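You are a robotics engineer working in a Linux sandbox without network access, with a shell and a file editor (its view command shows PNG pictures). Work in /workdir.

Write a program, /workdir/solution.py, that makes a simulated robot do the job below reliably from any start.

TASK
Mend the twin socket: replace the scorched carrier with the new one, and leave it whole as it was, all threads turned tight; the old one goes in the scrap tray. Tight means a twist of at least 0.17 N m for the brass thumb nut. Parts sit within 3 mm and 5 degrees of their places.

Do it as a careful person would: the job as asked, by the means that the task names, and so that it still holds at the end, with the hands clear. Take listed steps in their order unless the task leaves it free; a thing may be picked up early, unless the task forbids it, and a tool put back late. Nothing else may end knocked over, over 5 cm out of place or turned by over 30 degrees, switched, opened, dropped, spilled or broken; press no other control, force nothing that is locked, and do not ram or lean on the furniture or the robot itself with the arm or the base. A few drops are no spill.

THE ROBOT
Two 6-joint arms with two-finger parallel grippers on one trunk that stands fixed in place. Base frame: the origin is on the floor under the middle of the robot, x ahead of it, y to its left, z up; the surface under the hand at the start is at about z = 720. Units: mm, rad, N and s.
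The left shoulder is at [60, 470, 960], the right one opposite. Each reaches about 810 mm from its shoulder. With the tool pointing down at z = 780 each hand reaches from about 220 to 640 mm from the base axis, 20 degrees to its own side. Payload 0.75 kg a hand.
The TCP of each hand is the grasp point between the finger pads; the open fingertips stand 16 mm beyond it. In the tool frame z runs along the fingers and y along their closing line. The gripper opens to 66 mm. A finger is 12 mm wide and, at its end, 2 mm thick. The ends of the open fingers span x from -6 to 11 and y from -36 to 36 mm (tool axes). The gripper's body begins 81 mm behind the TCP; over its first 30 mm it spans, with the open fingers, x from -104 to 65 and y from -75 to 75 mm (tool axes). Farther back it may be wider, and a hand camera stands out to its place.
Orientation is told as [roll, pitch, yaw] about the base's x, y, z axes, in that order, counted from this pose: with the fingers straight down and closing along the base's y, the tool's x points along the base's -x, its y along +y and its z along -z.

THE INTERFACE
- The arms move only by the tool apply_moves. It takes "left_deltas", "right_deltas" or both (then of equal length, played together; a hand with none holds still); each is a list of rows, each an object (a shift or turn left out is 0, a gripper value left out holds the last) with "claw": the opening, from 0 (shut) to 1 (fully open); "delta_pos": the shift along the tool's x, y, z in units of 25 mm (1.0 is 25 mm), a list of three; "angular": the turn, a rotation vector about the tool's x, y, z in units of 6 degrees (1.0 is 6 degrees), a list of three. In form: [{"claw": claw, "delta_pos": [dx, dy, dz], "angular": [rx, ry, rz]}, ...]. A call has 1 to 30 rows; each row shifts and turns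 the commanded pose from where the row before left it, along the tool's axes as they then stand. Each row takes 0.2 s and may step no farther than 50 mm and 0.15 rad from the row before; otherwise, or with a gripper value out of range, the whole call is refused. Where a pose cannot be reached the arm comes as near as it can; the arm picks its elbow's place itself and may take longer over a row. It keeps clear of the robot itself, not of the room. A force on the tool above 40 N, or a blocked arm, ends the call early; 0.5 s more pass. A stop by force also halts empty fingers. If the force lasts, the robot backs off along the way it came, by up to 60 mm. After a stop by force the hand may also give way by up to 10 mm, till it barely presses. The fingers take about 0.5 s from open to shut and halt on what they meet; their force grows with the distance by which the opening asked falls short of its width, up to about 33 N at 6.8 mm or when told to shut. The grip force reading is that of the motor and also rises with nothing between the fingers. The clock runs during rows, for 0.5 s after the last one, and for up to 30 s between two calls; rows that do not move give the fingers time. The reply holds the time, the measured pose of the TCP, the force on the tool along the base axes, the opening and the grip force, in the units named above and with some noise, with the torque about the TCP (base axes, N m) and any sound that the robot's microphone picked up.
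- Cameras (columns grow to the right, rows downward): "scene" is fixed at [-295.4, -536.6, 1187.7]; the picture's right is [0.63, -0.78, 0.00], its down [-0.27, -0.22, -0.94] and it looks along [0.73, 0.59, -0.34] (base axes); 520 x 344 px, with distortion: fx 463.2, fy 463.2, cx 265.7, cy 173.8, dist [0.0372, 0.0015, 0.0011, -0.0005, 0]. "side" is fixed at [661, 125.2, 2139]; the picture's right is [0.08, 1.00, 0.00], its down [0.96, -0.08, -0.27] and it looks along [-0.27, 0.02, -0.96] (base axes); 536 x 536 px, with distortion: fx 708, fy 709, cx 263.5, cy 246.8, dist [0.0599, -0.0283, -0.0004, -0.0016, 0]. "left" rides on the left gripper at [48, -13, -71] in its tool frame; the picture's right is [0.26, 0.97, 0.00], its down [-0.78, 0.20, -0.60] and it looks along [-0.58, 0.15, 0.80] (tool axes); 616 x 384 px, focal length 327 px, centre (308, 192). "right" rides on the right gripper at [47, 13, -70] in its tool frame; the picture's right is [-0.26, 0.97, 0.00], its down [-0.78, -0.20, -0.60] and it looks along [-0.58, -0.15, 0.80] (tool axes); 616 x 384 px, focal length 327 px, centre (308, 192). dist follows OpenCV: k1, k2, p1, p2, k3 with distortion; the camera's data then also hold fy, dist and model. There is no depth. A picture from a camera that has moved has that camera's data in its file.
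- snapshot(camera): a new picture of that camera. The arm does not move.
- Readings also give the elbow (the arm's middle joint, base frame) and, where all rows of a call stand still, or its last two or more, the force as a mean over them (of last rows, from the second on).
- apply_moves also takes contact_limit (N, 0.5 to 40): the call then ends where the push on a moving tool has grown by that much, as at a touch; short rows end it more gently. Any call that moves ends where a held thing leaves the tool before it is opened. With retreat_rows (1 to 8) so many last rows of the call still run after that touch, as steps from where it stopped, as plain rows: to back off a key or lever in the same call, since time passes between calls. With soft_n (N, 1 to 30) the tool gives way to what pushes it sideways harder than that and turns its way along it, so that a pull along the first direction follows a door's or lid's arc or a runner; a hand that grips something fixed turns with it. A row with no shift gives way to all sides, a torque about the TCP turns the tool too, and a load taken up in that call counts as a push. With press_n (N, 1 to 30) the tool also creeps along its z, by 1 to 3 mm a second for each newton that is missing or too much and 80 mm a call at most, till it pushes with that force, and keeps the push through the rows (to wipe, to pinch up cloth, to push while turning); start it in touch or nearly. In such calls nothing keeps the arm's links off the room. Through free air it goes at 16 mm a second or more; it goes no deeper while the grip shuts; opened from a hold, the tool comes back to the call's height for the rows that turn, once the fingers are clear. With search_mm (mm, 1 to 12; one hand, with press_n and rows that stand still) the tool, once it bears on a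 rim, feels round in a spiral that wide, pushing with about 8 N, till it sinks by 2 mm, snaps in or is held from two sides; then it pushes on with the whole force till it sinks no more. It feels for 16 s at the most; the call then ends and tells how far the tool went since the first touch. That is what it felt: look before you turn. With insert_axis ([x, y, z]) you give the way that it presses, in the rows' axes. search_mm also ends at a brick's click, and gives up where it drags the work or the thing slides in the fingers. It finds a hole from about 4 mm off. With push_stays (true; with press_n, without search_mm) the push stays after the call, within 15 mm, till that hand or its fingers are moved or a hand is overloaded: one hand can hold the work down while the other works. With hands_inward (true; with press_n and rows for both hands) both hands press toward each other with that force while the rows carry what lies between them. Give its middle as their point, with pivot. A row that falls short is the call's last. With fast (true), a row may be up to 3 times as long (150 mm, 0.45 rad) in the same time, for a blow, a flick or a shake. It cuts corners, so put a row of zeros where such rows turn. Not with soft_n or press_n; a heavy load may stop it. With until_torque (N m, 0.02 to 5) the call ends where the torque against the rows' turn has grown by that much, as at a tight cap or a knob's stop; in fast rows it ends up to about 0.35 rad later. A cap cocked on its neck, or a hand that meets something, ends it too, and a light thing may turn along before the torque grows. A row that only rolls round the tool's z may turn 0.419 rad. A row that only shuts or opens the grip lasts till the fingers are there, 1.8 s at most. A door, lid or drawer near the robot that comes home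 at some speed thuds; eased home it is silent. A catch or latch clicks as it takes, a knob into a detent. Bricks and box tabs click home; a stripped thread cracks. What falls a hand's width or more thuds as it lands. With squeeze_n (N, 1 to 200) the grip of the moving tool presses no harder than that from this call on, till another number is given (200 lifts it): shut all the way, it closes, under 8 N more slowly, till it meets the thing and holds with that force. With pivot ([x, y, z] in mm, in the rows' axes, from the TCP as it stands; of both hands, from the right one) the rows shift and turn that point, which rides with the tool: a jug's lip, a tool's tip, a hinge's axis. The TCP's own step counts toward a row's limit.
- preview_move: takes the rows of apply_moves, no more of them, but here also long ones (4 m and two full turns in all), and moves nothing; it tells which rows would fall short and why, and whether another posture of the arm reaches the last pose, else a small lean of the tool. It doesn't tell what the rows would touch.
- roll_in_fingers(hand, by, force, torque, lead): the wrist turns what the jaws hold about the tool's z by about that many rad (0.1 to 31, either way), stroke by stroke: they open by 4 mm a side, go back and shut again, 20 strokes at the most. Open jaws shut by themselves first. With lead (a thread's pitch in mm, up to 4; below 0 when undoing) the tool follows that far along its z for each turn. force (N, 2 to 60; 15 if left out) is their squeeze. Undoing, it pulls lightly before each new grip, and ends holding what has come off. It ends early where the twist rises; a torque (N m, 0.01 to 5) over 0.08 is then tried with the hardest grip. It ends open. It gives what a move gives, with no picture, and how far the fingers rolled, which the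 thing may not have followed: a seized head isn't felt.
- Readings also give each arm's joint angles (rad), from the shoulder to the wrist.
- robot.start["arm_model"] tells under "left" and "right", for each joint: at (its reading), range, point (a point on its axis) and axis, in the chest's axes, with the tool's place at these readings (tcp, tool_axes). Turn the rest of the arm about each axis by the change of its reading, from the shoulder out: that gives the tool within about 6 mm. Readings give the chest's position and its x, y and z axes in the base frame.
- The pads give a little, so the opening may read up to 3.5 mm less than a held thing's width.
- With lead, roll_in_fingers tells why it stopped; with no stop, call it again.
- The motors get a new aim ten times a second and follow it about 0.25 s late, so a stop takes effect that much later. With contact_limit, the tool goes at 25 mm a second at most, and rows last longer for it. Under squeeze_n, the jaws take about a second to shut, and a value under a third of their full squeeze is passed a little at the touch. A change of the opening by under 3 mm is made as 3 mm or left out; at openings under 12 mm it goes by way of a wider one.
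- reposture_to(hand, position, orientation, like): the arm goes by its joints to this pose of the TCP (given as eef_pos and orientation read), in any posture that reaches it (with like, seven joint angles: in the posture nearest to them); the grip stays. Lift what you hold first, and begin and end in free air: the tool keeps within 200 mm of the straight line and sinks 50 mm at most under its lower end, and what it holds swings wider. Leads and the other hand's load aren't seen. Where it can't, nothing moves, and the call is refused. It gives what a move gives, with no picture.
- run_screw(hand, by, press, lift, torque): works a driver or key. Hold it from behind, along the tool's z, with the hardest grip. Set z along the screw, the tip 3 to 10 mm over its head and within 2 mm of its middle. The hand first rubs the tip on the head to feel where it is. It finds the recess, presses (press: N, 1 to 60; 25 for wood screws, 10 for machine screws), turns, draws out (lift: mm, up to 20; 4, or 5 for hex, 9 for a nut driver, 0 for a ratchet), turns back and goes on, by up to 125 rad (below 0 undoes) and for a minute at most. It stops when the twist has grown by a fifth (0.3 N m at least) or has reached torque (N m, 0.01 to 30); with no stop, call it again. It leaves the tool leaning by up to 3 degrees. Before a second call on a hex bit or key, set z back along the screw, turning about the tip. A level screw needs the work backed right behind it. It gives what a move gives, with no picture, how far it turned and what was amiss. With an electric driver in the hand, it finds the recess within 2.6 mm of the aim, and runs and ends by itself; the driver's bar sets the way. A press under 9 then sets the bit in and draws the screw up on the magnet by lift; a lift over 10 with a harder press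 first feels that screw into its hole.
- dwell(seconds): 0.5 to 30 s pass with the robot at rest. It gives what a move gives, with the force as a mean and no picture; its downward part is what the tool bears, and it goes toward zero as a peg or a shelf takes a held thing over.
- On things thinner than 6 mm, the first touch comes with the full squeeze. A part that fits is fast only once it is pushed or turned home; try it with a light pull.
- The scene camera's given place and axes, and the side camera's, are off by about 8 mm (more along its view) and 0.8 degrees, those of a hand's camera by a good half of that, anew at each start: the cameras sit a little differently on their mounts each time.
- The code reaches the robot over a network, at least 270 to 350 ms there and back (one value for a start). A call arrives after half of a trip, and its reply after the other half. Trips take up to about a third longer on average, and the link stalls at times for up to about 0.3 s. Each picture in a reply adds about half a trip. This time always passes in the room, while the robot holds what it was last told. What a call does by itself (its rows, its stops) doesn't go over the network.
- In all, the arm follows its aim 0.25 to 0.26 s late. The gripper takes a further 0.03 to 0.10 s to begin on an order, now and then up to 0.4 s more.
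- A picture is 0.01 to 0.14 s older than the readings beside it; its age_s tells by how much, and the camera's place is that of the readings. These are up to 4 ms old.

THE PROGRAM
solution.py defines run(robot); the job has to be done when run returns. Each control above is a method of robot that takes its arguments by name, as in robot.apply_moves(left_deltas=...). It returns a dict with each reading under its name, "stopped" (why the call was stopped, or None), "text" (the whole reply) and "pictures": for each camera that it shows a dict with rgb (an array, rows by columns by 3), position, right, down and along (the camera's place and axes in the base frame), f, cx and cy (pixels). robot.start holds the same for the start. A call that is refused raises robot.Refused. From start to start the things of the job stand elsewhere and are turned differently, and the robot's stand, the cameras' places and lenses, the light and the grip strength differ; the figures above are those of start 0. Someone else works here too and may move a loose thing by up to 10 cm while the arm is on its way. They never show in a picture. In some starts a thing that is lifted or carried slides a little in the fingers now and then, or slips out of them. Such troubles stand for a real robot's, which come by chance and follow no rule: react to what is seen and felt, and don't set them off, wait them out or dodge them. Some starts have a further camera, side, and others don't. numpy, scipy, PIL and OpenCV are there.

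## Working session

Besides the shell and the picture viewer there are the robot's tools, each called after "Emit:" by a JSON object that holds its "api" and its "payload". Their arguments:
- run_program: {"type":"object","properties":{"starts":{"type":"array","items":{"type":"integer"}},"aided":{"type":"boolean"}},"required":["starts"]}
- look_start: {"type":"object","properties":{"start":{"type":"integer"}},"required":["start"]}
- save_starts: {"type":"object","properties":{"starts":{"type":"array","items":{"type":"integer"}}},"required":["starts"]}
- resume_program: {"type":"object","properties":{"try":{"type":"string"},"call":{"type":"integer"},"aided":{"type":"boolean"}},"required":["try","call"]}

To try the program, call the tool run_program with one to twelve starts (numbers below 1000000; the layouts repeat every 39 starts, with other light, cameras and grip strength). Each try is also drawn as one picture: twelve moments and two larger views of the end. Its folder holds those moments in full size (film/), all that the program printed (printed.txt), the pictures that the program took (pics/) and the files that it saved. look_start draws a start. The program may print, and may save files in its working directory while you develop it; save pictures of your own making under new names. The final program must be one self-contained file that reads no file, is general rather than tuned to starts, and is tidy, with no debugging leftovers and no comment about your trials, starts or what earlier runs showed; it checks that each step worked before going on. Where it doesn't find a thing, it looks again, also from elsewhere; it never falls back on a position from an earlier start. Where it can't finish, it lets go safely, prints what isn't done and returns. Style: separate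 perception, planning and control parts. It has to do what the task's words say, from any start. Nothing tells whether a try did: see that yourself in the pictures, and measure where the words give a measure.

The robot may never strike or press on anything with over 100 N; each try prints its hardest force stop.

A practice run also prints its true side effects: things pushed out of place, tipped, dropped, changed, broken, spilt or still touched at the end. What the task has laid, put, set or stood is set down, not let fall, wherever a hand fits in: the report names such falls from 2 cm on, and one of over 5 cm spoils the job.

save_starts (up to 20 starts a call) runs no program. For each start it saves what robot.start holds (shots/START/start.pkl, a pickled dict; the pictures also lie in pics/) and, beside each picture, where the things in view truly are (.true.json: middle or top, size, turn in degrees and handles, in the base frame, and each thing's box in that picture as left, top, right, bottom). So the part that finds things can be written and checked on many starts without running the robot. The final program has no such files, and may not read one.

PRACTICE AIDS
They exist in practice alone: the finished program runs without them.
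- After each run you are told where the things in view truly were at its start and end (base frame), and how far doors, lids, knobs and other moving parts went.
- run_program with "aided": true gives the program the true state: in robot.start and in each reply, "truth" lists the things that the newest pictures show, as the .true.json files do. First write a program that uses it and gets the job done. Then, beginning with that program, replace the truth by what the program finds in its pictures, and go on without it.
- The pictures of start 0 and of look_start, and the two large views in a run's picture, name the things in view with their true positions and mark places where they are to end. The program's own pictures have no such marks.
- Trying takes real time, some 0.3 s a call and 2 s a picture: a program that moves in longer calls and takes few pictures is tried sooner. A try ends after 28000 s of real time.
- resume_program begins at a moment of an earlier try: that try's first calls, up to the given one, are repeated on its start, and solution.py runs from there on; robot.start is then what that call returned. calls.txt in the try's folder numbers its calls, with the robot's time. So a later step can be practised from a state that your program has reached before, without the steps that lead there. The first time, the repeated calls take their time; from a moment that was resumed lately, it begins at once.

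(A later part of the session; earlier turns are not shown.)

View /tmp/m.png

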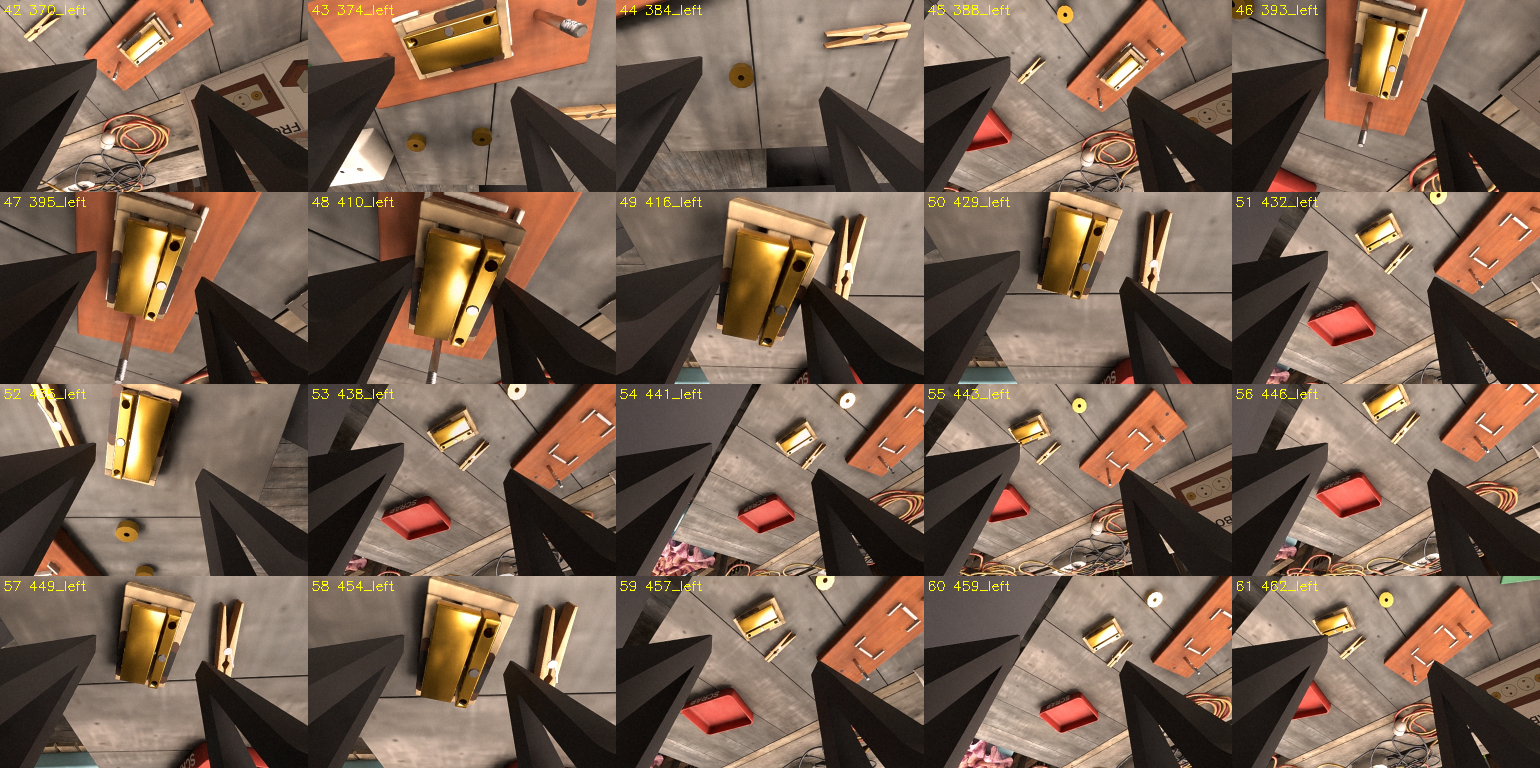

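View /tmp/m2.png

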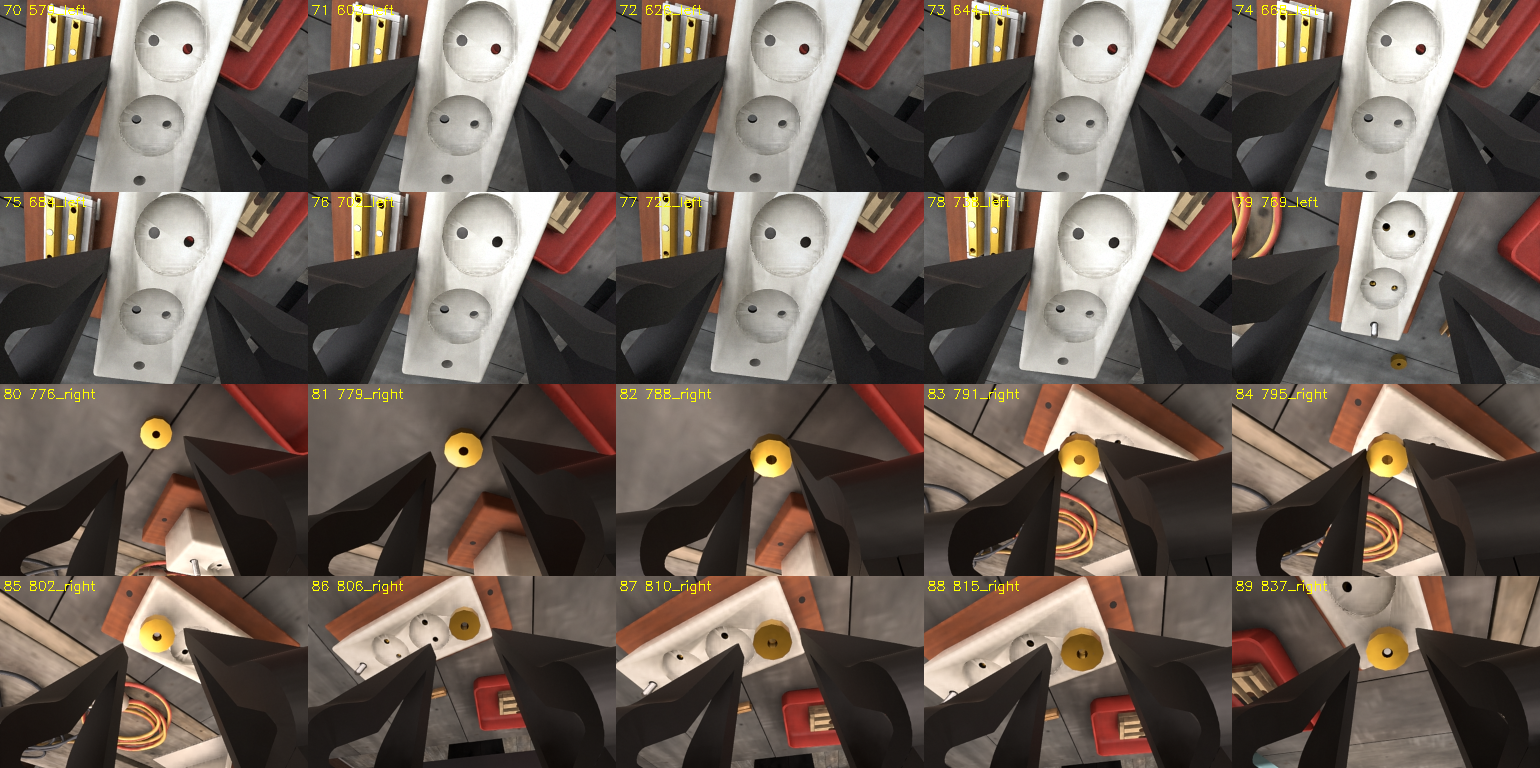

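```bash
cd /workdir && cat src/p5_job.py
```

```text
# ======================================================================================
# The job
# ======================================================================================

STROKE = 1.5 * np.pi
THREAD_LENGTH, PITCH = 6., 1.
RISE = PITCH * STROKE / (2 * np.pi)
SEATED_TWIST, SLIP_TWIST, FINAL_TWIST = .15, .31, .35  # the wrist's reading includes up to 0.12 N m of its own friction
NUT_STIFFNESS = 1.5  # N m for each rad, at the most
NUDGES = [(0, 0), (0, 0), (0, 1), (0, -1), (1.2, 0), (-1.2, 0)]


def is_tight(twists):
    """Whether a row of readings shows the final twist, or a twist at which the hardest grip begins to slip."""
    return np.mean(twists[-2:]) >= FINAL_TWIST or max(twists) >= max(SLIP_TWIST, twists[-1] + .1)


def between_jaws(local):
    """A part's pose in the tool frame once the jaws have centred it."""
    up, across = unit(local[:3, 2] * [1, 0, 1]), Y * (1 if local[1, 1] >= 0 else -1)
    return pose(local[:3, 3] * [1, 0, 1], np.c_[np.cross(across, up), across, up])


class Handler:
    """Finds, takes and places parts."""

    def __init__(self, robot):
        self.link = Link(robot)
        self.arms = [Arm(self.link, side) for side in ('left', 'right')]
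        self.scene = Scene([arm.eye for arm in self.arms])
        self.planner = Planner(self.scene, self.arms)
        self.working = None

    # ---- moving about

    def withdraw(self, arm):
        rest = pose((280, .9 * arm.kinematics.shoulder[1], 1000), FINGERS_DOWN)
        arm.travel(rest, self.planner.travel_height(arm, rest))

    def go(self, arm, goal):
        if self.working not in (None, arm):
            self.withdraw(self.working)
        self.working = arm
        arm.travel(goal, self.planner.travel_height(arm, goal))

    # ---- looking

    def view_from(self, arm, goal):
        self.go(arm, goal)
        view, load = arm.look(), arm.held
        if load is not None:
            corners = load.corners(load.local)
            view.mask(apply(arm.eye.mount, np.r_[corners, corners + load.local[:3, 2] * load.height]))
        return view

    def spot(self, views, part, where, dropped):
        """Searches views for a part in those cells, and strikes off the ones where a close look shows something else."""
        for _ in range(3):
            if not self.scene.search(views, part, where, dropped):
                break
            if not isinstance(part, SmallPart) or self.inspect(part):
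                return True
            where &= norm(TableMap.POINTS - part.T[:2, 3]) > 22
        return False

    def sweep(self, missing, dropped=False):
        """Looks over the whole table, from new places each round, till the parts are found; returns the views."""
        views, where = [], self.planner.range.copy()
        for middle, yaw in ((20, 0), (-60, .5), (100, -.5)):
            for arm, x in itertools.product(self.arms, (160, 260, 360, 450)):
                place = level((x, middle + .53 * arm.kinematics.shoulder[1], 1060), yaw)
                views.append(self.view_from(arm, place @ pose(rotation=FINGERS_DOWN)))
            missing = [part for part in missing if not self.spot(views, part, where, dropped)]
            if not missing:
                return views
        raise DeadEnd(f'the {missing[0].name} was not found')

    def survey(self):
        """Finds the socket, the tray and the new carrier, and maps the table around them."""
        scene = self.scene
        for arm in sorted(self.arms, key=lambda arm: abs(arm.T[1, 3])):
            self.withdraw(arm)
        views = self.sweep([scene.block, scene.tray, scene.new])
        for arm in self.arms[::-1]:
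            views.append(self.view_from(arm, self.planner.viewpoint(arm, scene.block.T[:3, 3], 950)))
            scene.track(views[-1], scene.block) or scene.search(views[-1:], scene.block, self.planner.range)
        self.planner.map_table(views)

    def find(self, arm, part, dropped=False):
        """Looks round the place where a part was last, ever wider, till it shows. A load hides what is straight below."""
        place, dropped = part.T[:3, 3], dropped or part.attitude is not None
        near = self.planner.range & (norm(TableMap.POINTS - place[:2]) < 140)
        rounds = [(930, [(0, 0)]), (980, [(-80, 0), (30, 80), (30, -80)]), (1050, [(-120, 130), (-120, -130), (60, 0)])]
        for height, shifts in rounds[arm.held is not None:]:
            views = [self.view_from(arm, self.planner.viewpoint(arm, place + np.r_[shift, 0], height)) for shift in shifts]
            if self.spot(views, part, near, dropped):
                return
        self.sweep([part], dropped=True)

    def inspect(self, part):
        """Takes a close look at which way up a small part lies; tells whether it is there."""
        arm, goal = self.planner.close_viewpoint(part)
        return self.scene.identify(self.view_from(arm, goal), part)

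    def check_seated(self, arm, view, part, doubt):
        """Measures a part in its seat; if it does not show there, finds out whether it has got somewhere else."""
        if self.scene.measure(view, part, doubt):
            return
        onto, seat = part.parent, part.local
        self.scene.lay(part, part.T, spread(30, 1, 1, 30))
        self.find(arm, part, dropped=True)
        self.scene.track(self.working.look(), onto.root)
        if part.attitude is None and norm(gap(onto.T @ seat, part.T)[:2]) < 8:
            part.parent, part.local = onto, seat
        raise Trouble(f'the {part.name} did not show in its seat')

    def observe(self, arm, part):
        """Takes a picture and corrects the poses of the hand's load, the part and what the part rides on."""
        view, root, before = arm.look(), part.root, part.root.T
        if arm.held is not None:
            self.check_load(arm, view)
        if not self.scene.track(view, root):
            self.find(arm, root)
            raise Trouble(f'the {root.name} was not where it had been')
        if norm(gap(before, root.T) * [1, 1, 1, 0, 0, min(root.size[0], 100)]) > 30:
            raise Trouble(f'the {root.name} has moved')
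        return view

    def check_grip(self, arm):
        """Notices an empty hand, and finds what it has lost."""
        part = arm.held
        if part is not None and arm.width < part.size[1] - 4:
            arm.held = None
            self.scene.lay(part, on_table(part.T), spread(30, 1, 1, 30))
            arm.grip(FULL_OPENING)
            self.find(arm, part, dropped=True)
            raise Trouble(f'the {part.name} has slipped out')

    def check_load(self, arm, view):
        """Measures how the held part sits in the fingers."""
        self.check_grip(arm)
        part = arm.held
        part.local = between_jaws(part.local)
        if not self.scene.measure(view, part, spread((2, .6), 2, (1, 3), 1)):
            self.scene.measure(view, part, spread((6, .6), 5, (1, 12), 1))

    # ---- taking

    def reach_for(self, arm, part, grasp):
        """Brings the open fingers round a part."""
        above = UP * (part.size[2] - part.tip_height + 5)
        self.go(arm, shifted(part.T @ grasp, above + UP * 30))
        arm.grip(opening_for(part, grasp))
        self.observe(arm, part)
        arm.goto(shifted(part.T @ grasp, above), across=1.5)
        self.observe(arm, part)
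        arm.goto(shifted(part.T @ grasp, above), across=.7)
        if arm.lower(part.T @ grasp, beyond=0, step=8.) > 4:
            arm.rise(15)
            raise Trouble(f'the fingers did not get round the {part.name}')
        arm.settle(part.T @ grasp, across=.7, upward=.8)

    def shut_on(self, arm, part, squeeze):
        arm.grip(0, squeeze)
        if abs(arm.width - part.size[1] + 1) > 3.5:
            arm.grip(part.opening)
            raise Trouble(f'the fingers did not shut on the {part.name}')

    def lift(self, arm, part):
        """Grips the part that the fingers are round, and draws it straight out of its seat."""
        self.shut_on(arm, part, part.squeeze)
        height = 12 if part.parent is None else part.depth + 8
        if part.parent is not None:
            self.scene.loosen(part.root, spread(1.5, 0, 0, 1))
        part.local, part.parent, arm.held = between_jaws(inverse(arm.T) @ part.T), arm, part
        arm.rise(height, step=3., free=False)
        self.check_load(arm, arm.look())

    def take(self, part, arm, grasp):
        if len(part.failed_grasps) >= 3 and self.drag(part):
            raise Trouble(f'the {part.name} had to be dragged clear')
        part.failed_grasps.append(grasp)
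        self.reach_for(arm, part, grasp)
        self.lift(arm, part)
        part.failed_grasps.clear()

    def drag(self, part):
        """Draws a part to where it can be gripped, with the shut fingertips on its top; tells whether a hand could."""
        if not part.loose:
            return False
        cost, arm, touch, shift = self.planner.drag(part)
        if cost >= OUT_OF_REACH:
            return False
        part.failed_grasps.clear()
        self.go(arm, shifted(part.T @ touch, UP * 40))
        arm.grip(part.opening)
        self.observe(arm, part)
        arm.grip(0, part.squeeze)
        arm.goto(shifted(part.T @ touch, UP * 8), across=1.5)
        arm.lower(part.T @ touch, beyond=12, step=3.)
        start = arm.T
        arm.line(shifted(start, shift), 5., free=False, push=6.)
        self.scene.lay(part, shifted(part.T, gap(start, arm.T)[:3] * [1, 1, 0]), spread(8, .2, .3, 10))
        arm.rise(40)
        arm.grip(part.opening)
        self.observe(arm, part)
        return True

    def require_reach(self, arm, goal):
        """A load that has slid in the fingers may put the hand's goal out of reach."""
        if self.planner.strain(arm, goal, arm.held) >= OUT_OF_REACH:
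            raise Trouble(f'the {arm.held.name} has shifted in the fingers')

    def holder(self, part):
        return next((arm for arm in self.arms if arm.held is part), None)

    # ---- placing

    def let_go(self, arm):
        part = arm.held
        arm.renew_command()
        arm.grip(min(part.size[1] + 15, part.opening))
        arm.held = None
        arm.rise(part.size[2] - part.tip_height + 15, step=5.)

    def set_down(self, arm, place, leeway=6.):
        """Lowers the held part onto a level surface; tells whether that was as low as expected."""
        goal = place @ hold_on_table(arm.held)
        self.require_reach(arm, goal)
        arm.goto(shifted(goal, UP * (leeway + 2)), across=2.5, upward=2.5, yaw=.05)
        return arm.lower(goal, beyond=12) < leeway

    def park(self, part, onward=(), worth=OUT_OF_REACH):
        """Puts a part on a free place of the table, from where it can go on by one of those options."""
        arm = self.holder(part)
        if arm is None:
            cost, arm, grasp = self.planner.grasp(part)
            if cost >= OUT_OF_REACH and part.parent is self.scene.old:
                return self.park(part.parent)
            if cost >= OUT_OF_REACH:
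                if self.drag(part):
                    return
                raise DeadEnd(f'the {part.name} is out of reach')
            self.take(part, arm, grasp)
        place = self.planner.parking(arm, part, onward, worth)
        self.go(arm, shifted(place @ hold_on_table(part), UP * 20))
        self.check_load(arm, arm.look())
        if not self.set_down(arm, place):
            self.planner.avoid(part, place)
            raise Trouble(f'something is in the way of the {part.name}')
        self.scene.lay(part, on_table(part.T), spread(2, .2, .3, 2))
        self.let_go(arm)
        if part.attitude is None:
            self.observe(arm, part)

    def stand_up(self, part):
        """Turns a fallen part up by quarter turns: the hand takes it leaning one way and sets it down leaning the other."""
        def tipping():
            return [option for option in self.planner.options(part) if tips_up(part, option[2])]

        for attempt in range(8):
            if part.attitude == 0 and self.holder(part) is None:
                part.lie(None)
                self.inspect(part)
            if part.attitude is None:
                return
            if self.holder(part) is None:
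                cost, arm, grasp = self.planner.grasp(part, tipping())
                if cost < 20 + 10 * attempt:
                    self.take(part, arm, grasp)
            if self.holder(part) and tips_up(part, inverse(part.local)):
                part.local = part.local @ level((0, 0, 0), np.pi * (part.local[2, 0] > 0))
                part.lie(part.attitude - 1)
            self.park(part, tipping(), 40)
        raise DeadEnd(f'the {part.name} cannot be stood up')

    def fetch(self, part, onto, seats):
        """Gets a part into a hand that can bring it to one of the seats, by way of the table if need be."""
        self.stand_up(part)
        goals = [onto.T @ seat for seat in seats]
        for attempt in range(5):
            options = self.planner.options(part, onto, goals)
            if options[0][0] >= OUT_OF_REACH:
                break
            if self.holder(part) is None:
                cost, arm, grasp = self.planner.grasp(part, options)
                if cost < min(OUT_OF_REACH, options[0][0] + self.planner.grasp(part)[0] + 10 * 3 ** attempt):
                    self.take(part, arm, grasp)
            arm = self.holder(part)
            if arm and part.held_well:
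                if self.planner.strain(arm, np.array(goals) @ inverse(part.local), part).min() < OUT_OF_REACH:
                    return arm
            self.park(part, options)
        raise DeadEnd(f'no hand can bring the {part.name} to the {onto.name}')

    def look_past(self, arm, onto, seat):
        """Looks at a seat from beside it, where the load hides less, and then brings the load over it."""
        part = arm.held
        above = shifted(onto.T @ seat @ inverse(part.local), UP * (part.depth + 12))
        self.go(arm, self.planner.beside(arm, above, (onto.T @ seat)[:3, 1] * part.aside))
        self.observe(arm, onto)
        arm.line(shifted(onto.T @ seat @ inverse(part.local), UP * (part.depth + 10)), 12.)

    def aim(self, arm, onto, seat):
        """Holds the load just over its seat, looking and correcting in turn; returns the tool's goal."""
        part = arm.held
        for _ in range(0 if part is self.scene.cover else 3):
            view = self.observe(arm, onto)
            if onto.parent is not None:
                self.scene.measure(view, onto, spread(.6, .2, .2, 1))
            self.require_reach(arm, onto.T @ seat @ inverse(part.local))
            above = arm.poised(shifted(onto.T @ seat @ inverse(part.local), UP * part.depth), 3.5)
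            if norm(gap(arm.T, above) * [1, 1, .3, 30, 30, 30]) < 2.5:
                break
            arm.goto(above, across=1.)
        return onto.T @ seat @ inverse(part.local)

    def pass_rim(self, arm, rim):
        """Works the load past a rim that may hold it up with the tool at that pose; tells whether it is past."""
        arm.goto(arm.poised(rim, 3.5), across=.5, yaw=.008)
        arm.dip(arm.T[2, 3] - rim[2, 3] + 4.5)
        caught = max(arm.T[2, 3], rim[2, 3] - .2)
        for radii in ((.6, 2.), (2., 3.4)):
            if arm.T[2, 3] > caught - 1.8:
                arm.stir(rim, *radii)
        return arm.T[2, 3] <= caught - 1.8

    def sink_home(self, arm, goal):
        """Lowers the load the rest of the way, stirring it if an end stays up; tells whether it is home."""
        slack = arm.held.slack
        arm.lower(at_height(arm.T, goal[2, 3]), beyond=4)
        for radii in ((.6, 2.), (1.5, 3.)):
            if arm.T[2, 3] > goal[2, 3] + slack / 2:
                arm.stir(goal, *radii)
        return arm.T[2, 3] < goal[2, 3] + slack

    def insert(self, arm, onto, seats):
        """Sets the held part into its seat and lets go."""
        part = arm.held
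        seat = self.planner.seat(arm, part, onto, seats)
        self.go(arm, shifted(onto.T @ seat @ inverse(part.local), UP * (part.depth + 15)))
        for nudge in NUDGES:
            if part.aside:
                self.look_past(arm, onto, seat)
            goal = self.aim(arm, onto, shifted(seat, np.r_[nudge, 0]))
            self.scene.loosen(onto.root, spread(1, 0, 0, .5))
            if all(self.pass_rim(arm, shifted(goal, UP * rim)) for rim in part.rims) and self.sink_home(arm, goal):
                part.parent, part.local = onto, seat
                self.let_go(arm)
                return seat
            arm.rise(goal[2, 3] + part.depth + 6 - arm.T[2, 3], step=4., free=False)
            if not part.held_well:
                break
        raise Trouble(f'the {part.name} did not go in')

    def fit(self, part, onto, seats):
        """Brings a part into its seat, and checks that it sits there."""
        arm = self.fetch(part, onto, seats)
        seat = self.insert(arm, onto, seats)
        self.check_seated(arm, self.observe(arm, onto), part, spread(1.5, 3, 4, 2))
        miss = offset(seat, part.local)
        if norm(miss[:3]) > 2.5 or norm(miss[3:]) > max(.07, 3 / part.size[0]):
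            raise Trouble(f'the {part.name} is not right in its seat')
        part.local = level(part.local[:3, 3] * [1, 1, 0] + seat[2, 3] * UP, yaw_of(part.local))


class Job(Handler):
    """The steps of the repair."""

    def __init__(self, robot):
        super().__init__(robot)
        self.pushed = np.zeros(6)

    def steps(self):
        scene = self.scene
        both_ways = [scene.old.seat, scene.old.seat @ level((0, 0, 0), np.pi)]
        return ([('find the parts', self.survey), ('bring the socket within reach', self.slide_near)]
                + [('take off a thumb nut', partial(self.unscrew, nut)) for nut in scene.nuts]
                + [('take off the cover', partial(self.park, scene.cover)),
                   ('take out the scorched carrier', self.take_out),
                   ('seat the new carrier', partial(self.fit, scene.new, scene.block, both_ways))]
                + [('move a contact bar', partial(self.move_bar, bar)) for bar in scene.bars]
                + [('put the scorched carrier in the tray', self.scrap),
                   ('put the cover on', partial(self.fit, scene.cover, scene.block, [scene.cover.seat]))]
                + [('screw a thumb nut on', partial(self.screw_on, nut)) for nut in scene.nuts]
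                + [('slide the socket back', self.slide_back)])

    # ---- carriers and bars

    def take_out(self):
        """Puts the scorched carrier down, if possible where the hand that reaches the tray can take it."""
        old, tray = self.scene.old, self.scene.tray
        self.park(old, self.planner.options(old, tray, [tray.T @ seat for seat in tray.seats]), 6)

    def move_bar(self, bar):
        """The bar gets the same place in the socket as it had."""
        new = self.scene.new
        self.fit(bar, new, [level((0, 0, 0), np.pi * (new.local[0, 0] < 0)) @ bar.seat])

    def scrap(self):
        old, tray = self.scene.old, self.scene.tray
        arm = self.fetch(old, tray, tray.seats)
        seat = self.planner.seat(arm, old, tray, tray.seats)
        above = shifted(seat, UP * 90)
        self.go(arm, self.planner.clearest(arm, arm.look(), tray, tray.T @ above @ inverse(old.local)))
        self.observe(arm, tray)
        self.go(arm, tray.T @ above @ inverse(old.local))
        if not self.set_down(arm, tray.T @ seat, leeway=9.):
            raise Trouble('the scorched carrier did not get down into the tray')
        self.scene.lay(old, shifted(on_table(old.T), UP * TRAY_FLOOR), spread(3, 2, 2, 3))
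        self.let_go(arm)
        arm.rise(50, step=20.)
        view = arm.look()
        for part in (tray, old):
            self.scene.track(view, part) or self.find(arm, part, dropped=part is old)
        if np.any(np.abs(apply(inverse(tray.T), old.corners(old.T))[:, :2]) > np.array(tray.size[:2]) / 2 - 2):
            raise Trouble('the scorched carrier is not in the tray')
        old.local, old.parent = inverse(tray.T) @ old.T, tray

    # ---- the socket's place

    @contextmanager
    def pushing(self):
        """Adds up how far the hands have moved the socket, so that this can be undone."""
        before = self.scene.block.T
        try:
            yield
        finally:
            self.pushed += gap(before, self.scene.block.T)

    def slide(self, handle, goal):
        """Slides the socket over the table to the goal, by one of its parts; tells whether a hand could do that."""
        block = self.scene.block
        cost, arm, grasp = self.planner.grasp(handle, self.planner.options(handle, block, [goal @ handle.local]))
        if cost >= OUT_OF_REACH or handle.parent is not block:
            return False
        self.reach_for(arm, handle, grasp)
        with self.pushing():
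            self.shut_on(arm, handle, HARDEST_GRIP)
            held = inverse(arm.T) @ block.T
            try:
                arm.line(goal @ inverse(held), 4., free=False)
            finally:
                self.scene.lay(block, on_table(arm.T @ held), spread(5, .2, .2, 8))
            arm.renew_command()
            arm.grip(handle.opening)
            arm.rise(handle.size[2] + 10)
            self.observe(arm, block)
        return True

    def slide_near(self):
        """Slides the socket to where the hands can work on all of it, if it is not there."""
        block = self.scene.block
        for _ in range(3):
            goal = shifted(block.T, self.planner.socket_shift())
            if norm(gap(block.T, goal)) < 1:
                return
            if not self.slide(self.scene.cover, goal):
                for nut in self.scene.nuts:
                    self.slide(nut, shifted(block.T, gap(block.T @ nut.seat, goal @ nut.seat)[:3]))

    def slide_back(self):
        """Slides the socket back to its place, or as far toward it as the hands reach."""
        way = -self.pushed * [1, 1, 0, 0, 0, 1]
        if norm(way[:2]) > 20 or abs(way[5]) > .25:
            slid = any(self.slide(self.scene.cover, stepped(self.scene.block.T, share * way)) for share in (1, .7, .4))
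            if not slid and norm(way[:2]) > 50:
                raise DeadEnd('its place is out of reach')

    # ---- thumb nuts

    def nut_arm(self, nut):
        """The arm that turns this nut."""
        if self.planner.nut_arm(nut)[1] > NUT_REACH + 6:
            self.slide_near()
        arm, distance = self.planner.nut_arm(nut)
        if distance > LONGEST_REACH:
            raise DeadEnd('a thumb nut is out of reach')
        return arm

    def nut_height(self, arm, nut):
        """How far a nut on its stud stands above the cover."""
        with self.pushing():
            view = self.observe(arm, nut)
        self.check_seated(arm, view, nut, spread(.4, 3, .5, .1))
        height = nut.local[2, 3] - nut.seat[2, 3]
        nut.local = shifted(nut.seat, UP * height)
        return height

    def straddle(self, arm, nut, roll):
        """Brings the fingers round a nut on its stud, with the last joint at roll."""
        grasp = pose(UP * (nut.tip_height + FINGERTIP), FINGERS_DOWN)
        self.reach_for(arm, nut, rolled(grasp, roll - arm.kinematics.posture(arm.eye.as_read(nut.T @ grasp))[2]))

    def grip_nut(self, arm, nut, roll):
        """Takes a fresh grip on the nut that the fingers are round."""
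        arm.roll(roll)
        arm.settle(at_height(arm.T, nut.T[2, 3] + nut.tip_height + FINGERTIP), across=1., upward=1.)
        self.shut_on(arm, nut, HARDEST_GRIP)

    def stroke(self, arm, nut, way, **options):
        """Turns a nut up (way 1) or down (way -1) by one stroke; tells whether it came to a stop."""
        self.grip_nut(arm, nut, -way * STROKE / 2)
        stopped = arm.roll(way * STROKE / 2, **options)
        arm.grip(nut.opening)
        height = nut.local[2, 3] - nut.seat[2, 3] + way * RISE
        nut.local = shifted(nut.seat, UP * np.clip(height, 0, THREAD_LENGTH))
        return stopped

    def wrench(self, arm, nut, way):
        """Turns a nut while pressing down, so that the socket does not turn along; tells whether it has come tight.

        Upward it only breaks the nut loose. Downward it goes in ever smaller steps as the twist rises.
        """
        roll, twists = -way * STROKE / 2, [0., 0.]
        self.grip_nut(arm, nut, roll)
        arm.renew_command()
        arm.dip(6)
        if way > 0:
            arm.roll(roll + 1.2, step=.08)
        while way < 0 and roll > -STROKE / 2 and not is_tight(twists) and arm.width > nut.size[1] - 3:
            roll -= np.clip((FINAL_TWIST + .05 - twists[-1]) / NUT_STIFFNESS, .03, .2)
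            arm.roll(roll, step=.1)
            twists.append(arm.twist)
        arm.renew_command()
        arm.grip(nut.opening)
        self.scene.loosen(self.scene.block, spread(2, 0, 0, 3))
        return is_tight(twists)

    def unscrew(self, nut):
        if self.holder(nut) is None and nut.parent is not None:
            arm = self.nut_arm(nut)
            self.straddle(arm, nut, -STROKE / 2)
            for _ in range(5):
                height = self.nut_height(arm, nut)
                if height > THREAD_LENGTH - .6:
                    break
                if height < 1:
                    self.wrench(arm, nut, 1)
                for _ in range(int(np.ceil((THREAD_LENGTH - height) / RISE))):
                    self.stroke(arm, nut, 1)
            else:
                raise Trouble('a thumb nut does not come up')
            self.stroke(arm, nut, 1)
            self.grip_nut(arm, nut, 0)
            self.lift(arm, nut)
        self.park(nut)

    def screw_on(self, nut):
        """Sets a nut on its stud, runs it down the thread and turns it tight."""
        arm = self.nut_arm(nut)
        if nut.parent is not self.scene.block:
            self.fit(nut, self.scene.block, [nut.seat @ level(UP * THREAD_LENGTH, yaw) for yaw in Nut.turns])
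        self.straddle(arm, nut, STROKE / 2)
        for _ in range(10):
            height = self.nut_height(arm, nut)
            free = min(int((height - .45) / RISE), 4)
            strokes = (self.stroke(arm, nut, -1, step=.4 if height - index * RISE > 2.5 else .2, until_torque=SEATED_TWIST)
                       for index in range(free))
            if (any(strokes) or free < 4) and self.wrench(arm, nut, -1):
                if self.nut_height(arm, nut) > 1.8:
                    raise DeadEnd('a thumb nut has jammed above its seat')
                return arm.rise(25)
        raise Trouble('a thumb nut does not come tight')

    # ---- running the steps

    def recover(self):
        """After a mishap, frees a hand that grips something fixed, and looks for what it may have lost."""
        arm = self.working
        if arm is not None and arm.held is None and arm.gripping:
            arm.renew_command()
            arm.grip(min(arm.width + 12, FULL_OPENING))
        elif arm is not None:
            self.check_grip(arm)

    def carry_out(self, step):
        """Repeats a step from the state that it has left till it works; a fit that breaks down counts as a trouble."""
        for attempt in range(10):
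            try:
                if attempt:
                    self.recover()
                return step()
            except (Trouble, ValueError, cv2.error) as trouble:
                print(f'Trying again: {trouble}.')
        raise DeadEnd('it did not work after several tries')

    def clear_hand(self, arm):
        self.recover()
        if arm.held is not None:
            self.park(arm.held)
        self.withdraw(arm)

    def finish(self):
        """Puts down whatever a hand still holds, and draws both hands back."""
        for arm in self.arms:
            with suppress(DeadEnd):
                self.carry_out(partial(self.clear_hand, arm))


def run(robot):
    job = Job(robot)
    steps = job.steps()
    for index, (name, step) in enumerate(steps):
        try:
            job.carry_out(step)
        except DeadEnd as reason:
            print(f'Cannot {name}: {reason}. Not done: ' + '; '.join(name for name, _ in steps[index:]))
            break
    job.finish()
```

```bash
cd /workdir && cat src/p2_scene.py
```

```text
# ======================================================================================
# Perception: the parts, and where they are
# ======================================================================================

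CORNERS = list(itertools.product((-1, 1), (-1, 1)))
STUD_X, STUD_HEIGHT = 60., 54.
SLOT_Y, SLOT_FLOOR = 9.5, 8.
GUIDE_HEIGHT = 6.
TRAY_FLOOR = 4.

# Kinds of surface in the table map; STRANGE is whatever does not look like bare table, and SHADE is plain brightness.
REDDISH, WHITISH, BRASSY, GREENISH, STRANGE, SHADE = range(6)


class Part:
    """A thing of the job, with its origin at the middle of its underside and x along its length.

    local is its pose in its parent, which is another part, an arm, or None for the table.
    marks tell how it shows in the table map: kind of surface, outer size, inner size and weight.
    It is gripped across its width, with the fingertips at tip_height above its underside, and
    it comes clear of its seat when lifted by depth. On its way in it may catch at the heights
    in rims, and it is home when it reads less than slack too high. If it hides its seat when
    held, the seat is looked at from so far aside.
    The hand may have one of the turns and leans; the jaws can turn a loose part by one of the skews.
    """
    marks = ()
    tilt = .15
    blur = spread(.1, .15, .08, .08)
    tip_height, opening, squeeze, depth = 4., 66., 20., GUIDE_HEIGHT
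    rims, slack, aside = [GUIDE_HEIGHT], 1.8, 0.
    turns, leans, skews = np.radians([0, 180]), np.radians([-10, 0, 8, 16, 23, 30]), [0.]
    easy_lean = .35
    attitudes, attitude = [None], None

    def __init__(self, name, parent=None, position=(0, 0, 0)):
        self.name, self.parent = name, parent
        self.seat = pose(position)
        self.local = None if parent is None else self.seat
        self.failed_grasps = []

    @property
    def T(self):
        return self.local if self.parent is None else self.parent.T @ self.local

    @property
    def root(self):
        return self.parent.root if isinstance(self.parent, Part) else self

    @property
    def height(self):
        return self.size[2]

    @property
    def loose(self):
        """Whether it lies by itself on the table and is broad enough to be turned or dragged there."""
        return self.parent is None and self.T[2, 3] < TABLE + 10

    @property
    def held_well(self):
        """Whether the fingers that hold it still reach at least half as far down it as they should."""
        return apply(inverse(self.local), UP * FINGERTIP)[2] < (self.tip_height + self.size[2]) / 2

    def corners(self, T):
        """The corners of its underside when it is at T."""
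        return apply(T, np.c_[CORNERS, np.zeros(4)] * self.size / 2)

    def lie(self, attitude):
        """Only a small part has more than one attitude."""


class SmallPart(Part):
    """A brass part, which may lie tipped over after a fall.

    Its attitude is then the number of quarter turns about the line along which it must be gripped
    to be turned back, and its axes, size and grasps are those of the body as it lies.
    """
    attitudes, frame, crosswise = [None, 1, 2], np.eye(4), 0.
    loose = False

    def lie(self, attitude):
        kind, before = type(self), self.frame
        for name in ('frame', 'size', 'shapes', 'marks', 'tip_height', 'opening', 'turns', 'leans', 'easy_lean'):
            setattr(self, name, getattr(kind, name))
        if attitude is not None:
            R = turn(Y * attitude * np.pi / 2) @ turn(UP * self.crosswise)
            self.size = np.abs(R) @ kind.size
            self.frame = pose((UP * self.size[2] - R @ UP * kind.size[2]) / 2, R)
            self.shapes, self.marks = moved(kind.shapes, self.frame), brass_marks(*np.maximum(self.size[:2], 12))
            self.tip_height, self.opening = max(self.size[2] / 2 - 4, 1.5), min(self.size[1] + 14, Part.opening)
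            self.turns = Part.turns if attitude == 1 else kind.turns
            self.leans, self.easy_lean = np.radians([0, 20, 40, -48]), .6
        self.attitude, self.local = attitude, self.local @ before @ inverse(self.frame)


def outlined(kind, length, width):
    return [(kind, (length, width), (0, 0), 1.), (kind, (length + 36, width + 36), (length + 14, width + 14), -.8)]


def brass_marks(length, width):
    """Brass that glares or mirrors the hand has lost its colour, but still stands out from the table."""
    return outlined(BRASSY, length, width) + outlined(STRANGE, length, width)


class Block(Part):
    size = (200., 100., 20.)
    height = size[2] + STUD_HEIGHT + 4
    marks = [(REDDISH, (200, 100), (165, 70), 1.), (WHITISH, (150, 56), (0, 0), .5), (REDDISH, (236, 136), (214, 114), -1.)]
    shapes = ([Box(size=size, rounding=4.5, channel=RED, step=5.)]
              + [Ring((side * 88.3, 0, 20), radius=2.8, channel=DARK, sunk=True) for side in (-1, 1)]
              + [Box((x * 29.6, y * 23.1, 20), size=(19.5, 2.6, GUIDE_HEIGHT), rounding=.8, channel=WHITE)
                 for x, y in CORNERS]
              + [Box((side * 38, 0, 20), size=(2.6, 31, GUIDE_HEIGHT), rounding=.8, channel=WHITE) for side in (-1, 1)]
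              + [Cylinder((side * STUD_X, 0, 20), radius=3., height=STUD_HEIGHT) for side in (-1, 1)])


class Cover(Part):
    size = (152., 58., 40.)
    marks = outlined(WHITISH, 152, 58)
    tip_height, squeeze, depth = 20., 25., STUD_HEIGHT
    rims, slack, aside = [STUD_HEIGHT, 24., 10.], 4.5, 85.
    shapes = ([Box(size=(152.2, 58.3, 40), rounding=6., channel=WHITE, step=4.)]
              + [Ring((x * 23, y * SLOT_Y, 30.8), radius=2.6, channel=DARK, sunk=True, step=1.5) for x, y in CORNERS]
              + [Ring((side * STUD_X, 0, 38), radius=3.6, channel=DARK, sunk=True, step=1.) for side in (-1, 1)])


class Nut(SmallPart):
    size = (24., 24., 12.)
    marks = brass_marks(20, 20)
    tip_height, opening, squeeze, depth = 3.8, 36., 33., 8.
    rims, slack = [depth], 4.4
    turns, leans, easy_lean = np.radians(np.arange(0, 360, 45)), np.radians([0, 16, 30]), .12
    shapes = [Cylinder((0, 0, 2.3), radius=12.15, height=8.8, channel=METAL, step=2.),
              Ring((0, 0, 11.1), radius=3.1, channel=METAL, sunk=True, step=1.5),
              Cylinder((0, 0, -1.7), radius=6.75, height=4., channel=METAL, step=2., faint=True),
              Ring(pose((0, 0, -1.7), FINGERS_DOWN), radius=3.1, channel=METAL, sunk=True, step=1.5)]


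class Bar(SmallPart):
    size, crosswise = (58., 8., 20.), np.pi / 2
    marks = brass_marks(58, 12)
    tip_height, opening, depth = 11.5, 14.5, 9.
    rims = [depth]
    shapes = ([Box(size=size, rounding=1.5, channel=METAL, step=2.)]
              + [Ring((side * 22.8, 0, 20), radius=2.3, channel=DARK, sunk=True, step=1.) for side in (-1, 1)]
              + [Ring((0, 0, 20.3), radius=2.6, channel=METAL, sunk=True, step=1.5)])


def slot_edges(channel):
    return ([Line(a=(-30, s * SLOT_Y + y * 4.8, 17), b=(30, s * SLOT_Y + y * 4.8, 17), out=-y * Y,
                  channel=channel, sunk=True, step=2.5) for s, y in CORNERS]
            + [Line(a=(x * 30, s * SLOT_Y - 4, 17), b=(x * 30, s * SLOT_Y + 4, 17), out=-x * X,
                    channel=channel, sunk=True, step=1.5) for s, x in CORNERS])


class Carrier(Part):
    size, skews = (72., 42., 17.), np.radians([0, -35, -20, 20, 35])


class NewCarrier(Carrier):
    marks = outlined(WHITISH, 72, 42)
    tilt, aside = 7., 45.
    shapes = [Box(size=Carrier.size, rounding=1.3, channel=WHITE, step=2.5)] + slot_edges(LIGHT)


class OldCarrier(Carrier):
    marks = outlined(STRANGE, 72, 42)
    shapes = [Box(size=Carrier.size, rounding=.4, channel=METAL, step=2.5)] + slot_edges(METAL)


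class Tray(Part):
    size = (140., 110., 28.)
    marks = outlined(REDDISH, 134, 104) + [(WHITISH, (134, 104), (0, 0), -1.)]
    blur = spread(1, 1.5, 1, .7)
    seats = [level(UP * TRAY_FLOOR, np.radians(yaw + half_turn)) for yaw in (0, -20, 20, 90) for half_turn in (0, 180)]
    shapes = ([Line(a=(-60, side * 55.2, 27), b=(60, side * 55.2, 27), out=side * Y, channel=RED, step=4.)
               for side in (-1, 1)]
              + [Line(a=(side * 70.3, -45, 27), b=(side * 70.3, 45, 27), out=side * X, channel=RED, step=4.)
                 for side in (-1, 1)])


class Eye:
    """A hand camera: how it sits on the tool, and how far the tool's true pose is from its reading."""

    def __init__(self, picture, tool_read, width):
        view = View(picture)
        self.stated_mount = inverse(view.stated) @ tool_read
        self.mount = self.fit_mount(view, width)
        self.local = np.eye(4)
        self.last_read = tool_read

    def fit_mount(self, view, width):
        """The tool's pose in the camera, from the outline of the fingers."""
        lines = []
        for side in (-1, 1):
            for a, b, out, step in (((8.18, 3.26, 14), (13.93, 14.97, -14), (1, 1, 0), 1.),
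                                    ((6, -.13, 17.08), (-2, .02, 16.42), (0, -.3, 1), .6),
                                    ((-3.1, .21, 14), (-12.96, 2.87, -14), (-1, -1, 0), 1.)):
                a, b, out = np.array([a + Y * width / 2, b + Y * width / 2, out]) * [1, side, 1]
                lines.append(Line(a=a, b=b, out=out, channel=DARK, step=step))
        fit = locate(view, moved(lines, self.stated_mount), np.eye(4), spread(4.5, 4.5, .25, .25), swell=.3)
        return fit.T @ self.stated_mount if fit.good else self.stated_mount

    def true(self, read):
        return pose(read[:3, 3] + self.local[:3, 3], self.local[:3, :3] @ read[:3, :3])

    def as_read(self, T):
        """The readings for one true pose or for an array of them."""
        read = np.array(T)
        read[..., :3, 3] -= self.local[:3, 3]
        read[..., :3, :3] = self.local[:3, :3].T @ read[..., :3, :3]
        return read

    def view(self, picture, width):
        view = View(picture)
        for side, piece in itertools.product((-1, 1), FINGER_PIECES):
            view.mask(apply(self.mount, (np.array(piece) + Y * width / 2) * [1, side, 1]))
        view.eye, view.tool_read = self, view.stated @ self.stated_mount
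        return view


class TableMap:
    """What some views show at a height, which may differ from cell to cell, as a grid over x and y."""
    CELL = 3.
    POINTS = np.stack(np.meshgrid(np.arange(120, 700, CELL), np.arange(-480, 680, CELL), indexing='ij'), -1)

    def __init__(self, views, height):
        points = np.dstack([self.POINTS, np.broadcast_to(height, self.POINTS.shape[:2])])
        total, weights = 0, 1e-12
        for view in views:
            local = apply(inverse(view.camera), points)
            uv = view.project(local).astype(np.float32)
            steepness = (view.camera[2, 3] - height) / norm(local)
            weight = view.sees(uv) * (local[..., 2] > 0) * (steepness > .5) * steepness ** 16
            colours = cv2.remap(cv2.GaussianBlur(view.rgb, (0, 0), 1.), uv[..., 0], uv[..., 1], cv2.INTER_LINEAR)
            total = total + self.surfaces(colours, colours[weight > 0]) * weight[..., None]
            weights = weights + weight
        self.kinds = (total / weights[..., None]).astype(np.float32)
        self.seen = weights > 1e-9

    @staticmethod
    def surfaces(colours, seen):
        grey = seen[(np.ptp(seen, axis=1) < .25 * seen.max(1)) & (seen.max(1) > 35)]
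        r, g, b = np.moveaxis((colours + 6) / (np.median(grey, axis=0) + 6 if len(grey) else 110), -1, 0)
        warm, yellow, least = (r - g) / (r + g), (g - b) / (g + b), np.minimum(np.minimum(r, g), b)
        reddish = np.clip((warm - .08) / .08, 0, 1) * np.clip((.4 - yellow) / .1, 0, 1)
        whitish = np.clip((least - 1.2) / .3, 0, 1)
        brassy = np.clip((yellow - .2) / .12, 0, 1) * np.clip((.2 - warm) / .05, 0, 1)
        greenish = np.clip((-warm - .04) / .04, 0, 1)
        strange = np.maximum(np.clip((np.hypot(warm, yellow) - .05) / .05, 0, 1), np.clip((least - 1.4) / .3, 0, 1))
        return np.dstack([reddish, whitish, brassy, greenish, strange, colours.mean(-1)])

    @classmethod
    def cells(cls, points):
        """The indices of the cells under the points."""
        index = np.clip(np.round((points[..., :2] - cls.POINTS[0, 0]) / cls.CELL), 0, np.array(cls.POINTS.shape[:2]) - 1)
        return tuple(np.moveaxis(index.astype(np.int32), -1, 0))

    @classmethod
    def distances(cls, region):
        """How far each cell is from a region."""
        return np.minimum(cv2.distanceTransform(np.uint8(region == 0), cv2.DIST_L2, 3), 1e3) * cls.CELL

    @classmethod
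    def covered(cls, part, T, margin):
        """The cells under a part at the pose T."""
        local = (cls.POINTS - T[:2, 3]) @ T[:2, :2]
        return (np.abs(local) < np.array(part.size[:2]) / 2 + margin).all(-1)

    @classmethod
    def stamp(cls, size, yaw, radius):
        """A rectangle turned by yaw, as a square patch of cells."""
        steps = np.arange(-int(radius / cls.CELL) - 1, int(radius / cls.CELL) + 2) * cls.CELL
        local = np.stack(np.meshgrid(steps, steps, indexing='ij'), -1) @ turn(UP * yaw)[:2, :2]
        return np.clip((np.array(size) / 2 - np.abs(local)).min(-1) / cls.CELL + .5, 0, 1) * (size[0] > 0)

    def near_edge(self, inside, span):
        """The x at which the table's shade ends toward the robot, from an x that lies on it and over a span of y."""
        x, y = self.POINTS[:, 0, 0], self.POINTS[0, :, 1]
        plain = self.seen & (self.kinds[..., STRANGE] < .5) & (y > min(span)) & (y < max(span))
        shades = np.array([np.median(row[keep]) if keep.sum() > 20 else 0
                           for row, keep in zip(self.kinds[..., SHADE], plain)])
        table = np.median(shades[np.abs(x - inside - 30) < 30])
        return max(x[(x < inside) & (np.abs(shades - table) >= .2 * table)], default=x[0])

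    def candidates(self, part, others, where):
        """The cells and yaws at which the map looks most like the part, and how much; others are known things."""
        kinds = self.kinds.copy()
        for other in others:
            covered = self.covered(other, other.T, 6)
            kinds[covered, STRANGE] *= 1 - kinds[covered][:, [REDDISH, WHITISH]].max(1)
            kinds[covered, other.marks[0][0]] = 0
            where = where & ~(covered & isinstance(other, type(part)))
        yaws, scores = np.radians(np.arange(0, 180, 6)), []
        for yaw in yaws:
            score = 0
            for kind, outer, inner, weight in part.marks:
                ring = self.stamp(outer, yaw, norm(outer) / 2) - self.stamp(inner, yaw, norm(outer) / 2)
                score = score + cv2.filter2D(kinds[..., kind], -1, ring * weight / ring.sum(), borderType=cv2.BORDER_CONSTANT)
            scores.append(score)
        best, found = np.max(scores, axis=0) * where, []
        while len(found) < 5 and best.max() > .15:
            cell = np.unravel_index(best.argmax(), best.shape)
            found.append((cell, yaws[np.argmax(scores, axis=0)[cell]], best[cell]))
            best[norm(self.POINTS - self.POINTS[cell]) < max(20, part.size[1] / 2)] = 0
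        return found


class Scene:
    """The parts and the two eyes. One Kalman filter holds the eyes' errors and the poses on the table."""

    def __init__(self, eyes):
        top = Block.size[2]
        self.block, self.tray, self.new = Block('socket'), Tray('scrap tray'), NewCarrier('new carrier')
        self.old = OldCarrier('scorched carrier', self.block, UP * top)
        self.cover = Cover('cover', self.block, UP * top)
        self.bars = [Bar('contact bar', self.old, (0, side * SLOT_Y, SLOT_FLOOR)) for side in (-1, 1)]
        self.nuts = [Nut('thumb nut', self.block, (side * STUD_X, 0, top + Cover.size[2])) for side in (-1, 1)]
        self.parts = [self.block, self.tray, self.new, self.old, self.cover] + self.bars + self.nuts
        self.bodies = list(eyes) + self.parts
        self.doubt = np.zeros((6 * len(self.bodies),) * 2)
        for eye in eyes:
            self.loosen(eye, spread(3, 4, 2.5, 3.5))

    def slot(self, body):
        index = 6 * self.bodies.index(body)
        return slice(index, index + 6)

    def loosen(self, body, doubt):
        self.doubt[self.slot(body), self.slot(body)] += doubt

    def lay(self, part, T, doubt):
        """Notes that a part lies on the table at T."""
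        part.parent, part.local = None, T
        self.doubt[self.slot(part)], self.doubt[:, self.slot(part)] = 0, 0
        self.loosen(part, doubt)

    def known(self):
        return [part for part in self.parts if part.root.local is not None]

    def standing(self):
        return [part for part in self.known() if part.parent is None]

    def family(self, part):
        """A part and all that rides on it."""
        return [part] + [member for child in self.parts if child.parent is part for member in self.family(child)]

    def model(self, part):
        return part.shapes + [shape for child in self.parts if child.parent is part
                              for shape in moved(self.model(child), child.local)]

    def blockers(self, view, part):
        """The shapes of all other parts, in the camera's frame."""
        family, camera = self.family(part), inverse(view.camera)
        return [shape for other in self.known() if other not in family
                for shape in moved([shape for shape in other.shapes if shape.solid], camera @ other.T)]

    def account_for_travel(self, view):
        """An eye's error changes with the arm's posture."""
        way = gap(view.eye.last_read, view.tool_read)
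        far, turned = min(norm(way[:3]), 300), min(norm(way[3:]), 2)
        view.eye.last_read = view.tool_read
        shift, tilt = .1 + .008 * far + 1.2 * turned, .04 + .0015 * far + .3 * turned
        self.loosen(view.eye, spread(shift, shift, tilt, tilt))

    def sensitivity(self, view, part):
        """How the part's pose in the camera, in the part's axes, follows from the filter's state."""
        H, R = np.zeros((6, len(self.doubt))), np.kron(np.eye(2), part.T[:3, :3].T)
        lever = np.eye(6)
        lever[:3, 3:] = np.cross(part.T[:3, 3] - view.eye.true(view.tool_read)[:3, 3], np.eye(3))
        H[:, self.slot(part)], H[:, self.slot(view.eye)] = R, -R @ lever
        return H

    def absorb(self, view, part, fit):
        H = self.sensitivity(view, part)
        expected = H @ self.doubt @ H.T + part.blur
        gain = self.doubt @ H.T @ np.linalg.inv(np.eye(6) + fit.info @ expected)
        step = gain @ (fit.info @ offset(inverse(view.camera) @ part.T, fit.T) + fit.pull)
        self.doubt -= gain @ fit.info @ H @ self.doubt
        self.doubt = (self.doubt + self.doubt.T) / 2
        for body in self.bodies:
            if body.local is not None and getattr(body, 'parent', None) is None:
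                body.local = stepped(body.local, step[self.slot(body)])

    def track(self, view, part):
        """Fits a part on the table, with all that rides on it, where it is expected; tells whether it is there."""
        self.account_for_travel(view)
        H = self.sensitivity(view, part)
        doubt = 2 * H @ self.doubt @ H.T + spread(.5, .5, .25, .25) + part.blur
        model, expected, blockers = self.model(part), inverse(view.camera) @ part.T, self.blockers(view, part)
        fit = locate(view, model, expected, doubt, blockers)
        if fit.share < .7:
            wider = locate(view, model, expected, doubt + spread(15, 0, 0, 8), blockers)
            if wider.good and wider.share > max(.6, fit.share + .1):
                self.loosen(part, spread(30, 0, 0, 15))
                fit = wider
        if fit.good:
            self.absorb(view, part, fit)
        return fit.good

    def measure(self, view, part, doubt):
        """Fits a part that rides on another or in a hand; tells whether it is there."""
        fit = locate(view, self.model(part), inverse(view.camera) @ part.T, doubt, self.blockers(view, part))
        if fit.good:
            part.local = inverse(part.parent.T) @ view.camera @ fit.T
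        return fit.good

    def spots(self, views, part, where, dropped):
        """Where the views of one eye show something like the part: a weight, a level pose and the best view of it."""
        family, model, floor = self.family(part), self.model(part), np.full(where.shape, TABLE)
        trust = .6 if part.attitude == 1 else 1.  # a part on its side shows mostly straight edges, as many things do
        others = [other for other in self.known() if other not in family and other.root.parent is None]
        for other in others if dropped else ():
            top = other.T[2, 3] + (TRAY_FLOOR if other is self.tray else other.size[2])
            floor = np.maximum(floor, top * TableMap.covered(other, other.T, 0))
        for cell, yaw, likeness in TableMap(views, floor + .8 * part.size[2]).candidates(part, others, where):
            if part.local is not None and np.cos(yaw - yaw_of(part.T)) < 0:
                yaw += np.pi
            T = level(np.r_[TableMap.POINTS[cell], floor[cell]], yaw)
            best = max(views, key=lambda view: len(Outline(view, model, inverse(view.camera) @ T).points)
                       / norm(gap(T, view.camera)[:3]))
            yield trust * (.5 + likeness), T, best

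    def choose(self, part, spots, dropped):
        """Lays a part in the attitude and at the one of the spots() where it fits best; tells whether it fits anywhere."""
        found, before = [], part.attitude
        for attitude in part.attitudes:
            part.lie(attitude)
            for weight, spot, view in spots():
                height, tilt = (4 + .2 * abs(spot[2, 3] - TABLE), 11) if dropped else (.2 + part.tilt / 2, part.tilt)
                doubt = spread(7, 6 + height / 2, max(3, tilt), 5 if max(part.size) > 30 else 20)
                fit = locate(view, self.model(part), inverse(view.camera) @ spot, doubt, self.blockers(view, part),
                             hop=5. * isinstance(part, Carrier))
                T = view.camera @ fit.T
                if fit.good and fit.share > .55 and np.degrees(np.arccos(min(T[2, 2], 1))) < 12 + 1.5 * tilt:
                    T = level(np.r_[T[:2, 3], spot[2, 3] + part.tilt / 2], yaw_of(T))
                    found.append((weight * (fit.score - .2 * fit.count), attitude, view, fit, T,
                                  spread(100, height, tilt, 30)))
        part.lie(before)
        if found:
            _, attitude, view, fit, T, doubt = max(found, key=lambda option: option[0])
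            part.lie(attitude)
            self.lay(part, T, doubt)
            self.account_for_travel(view)
            self.absorb(view, part, fit)
        return bool(found)

    def search(self, views, part, where, dropped=False):
        """Looks for a part in those cells of the table; a dropped one may lie on others. Tells whether it was found."""
        by_eye = [[view for view in views if view.eye is eye] for eye in {view.eye: None for view in views}]
        return self.choose(part, lambda: [spot for own in by_eye for spot in self.spots(own, part, where, dropped)], dropped)

    def identify(self, view, part):
        """Makes out, in a close view, which way up a small part lies."""
        spots = [(1., level(part.T[:3, 3], yaw_of(part.T) + quarter * np.pi / 2), view) for quarter in range(4)]
        return self.choose(part, lambda: spots, dropped=True)
```

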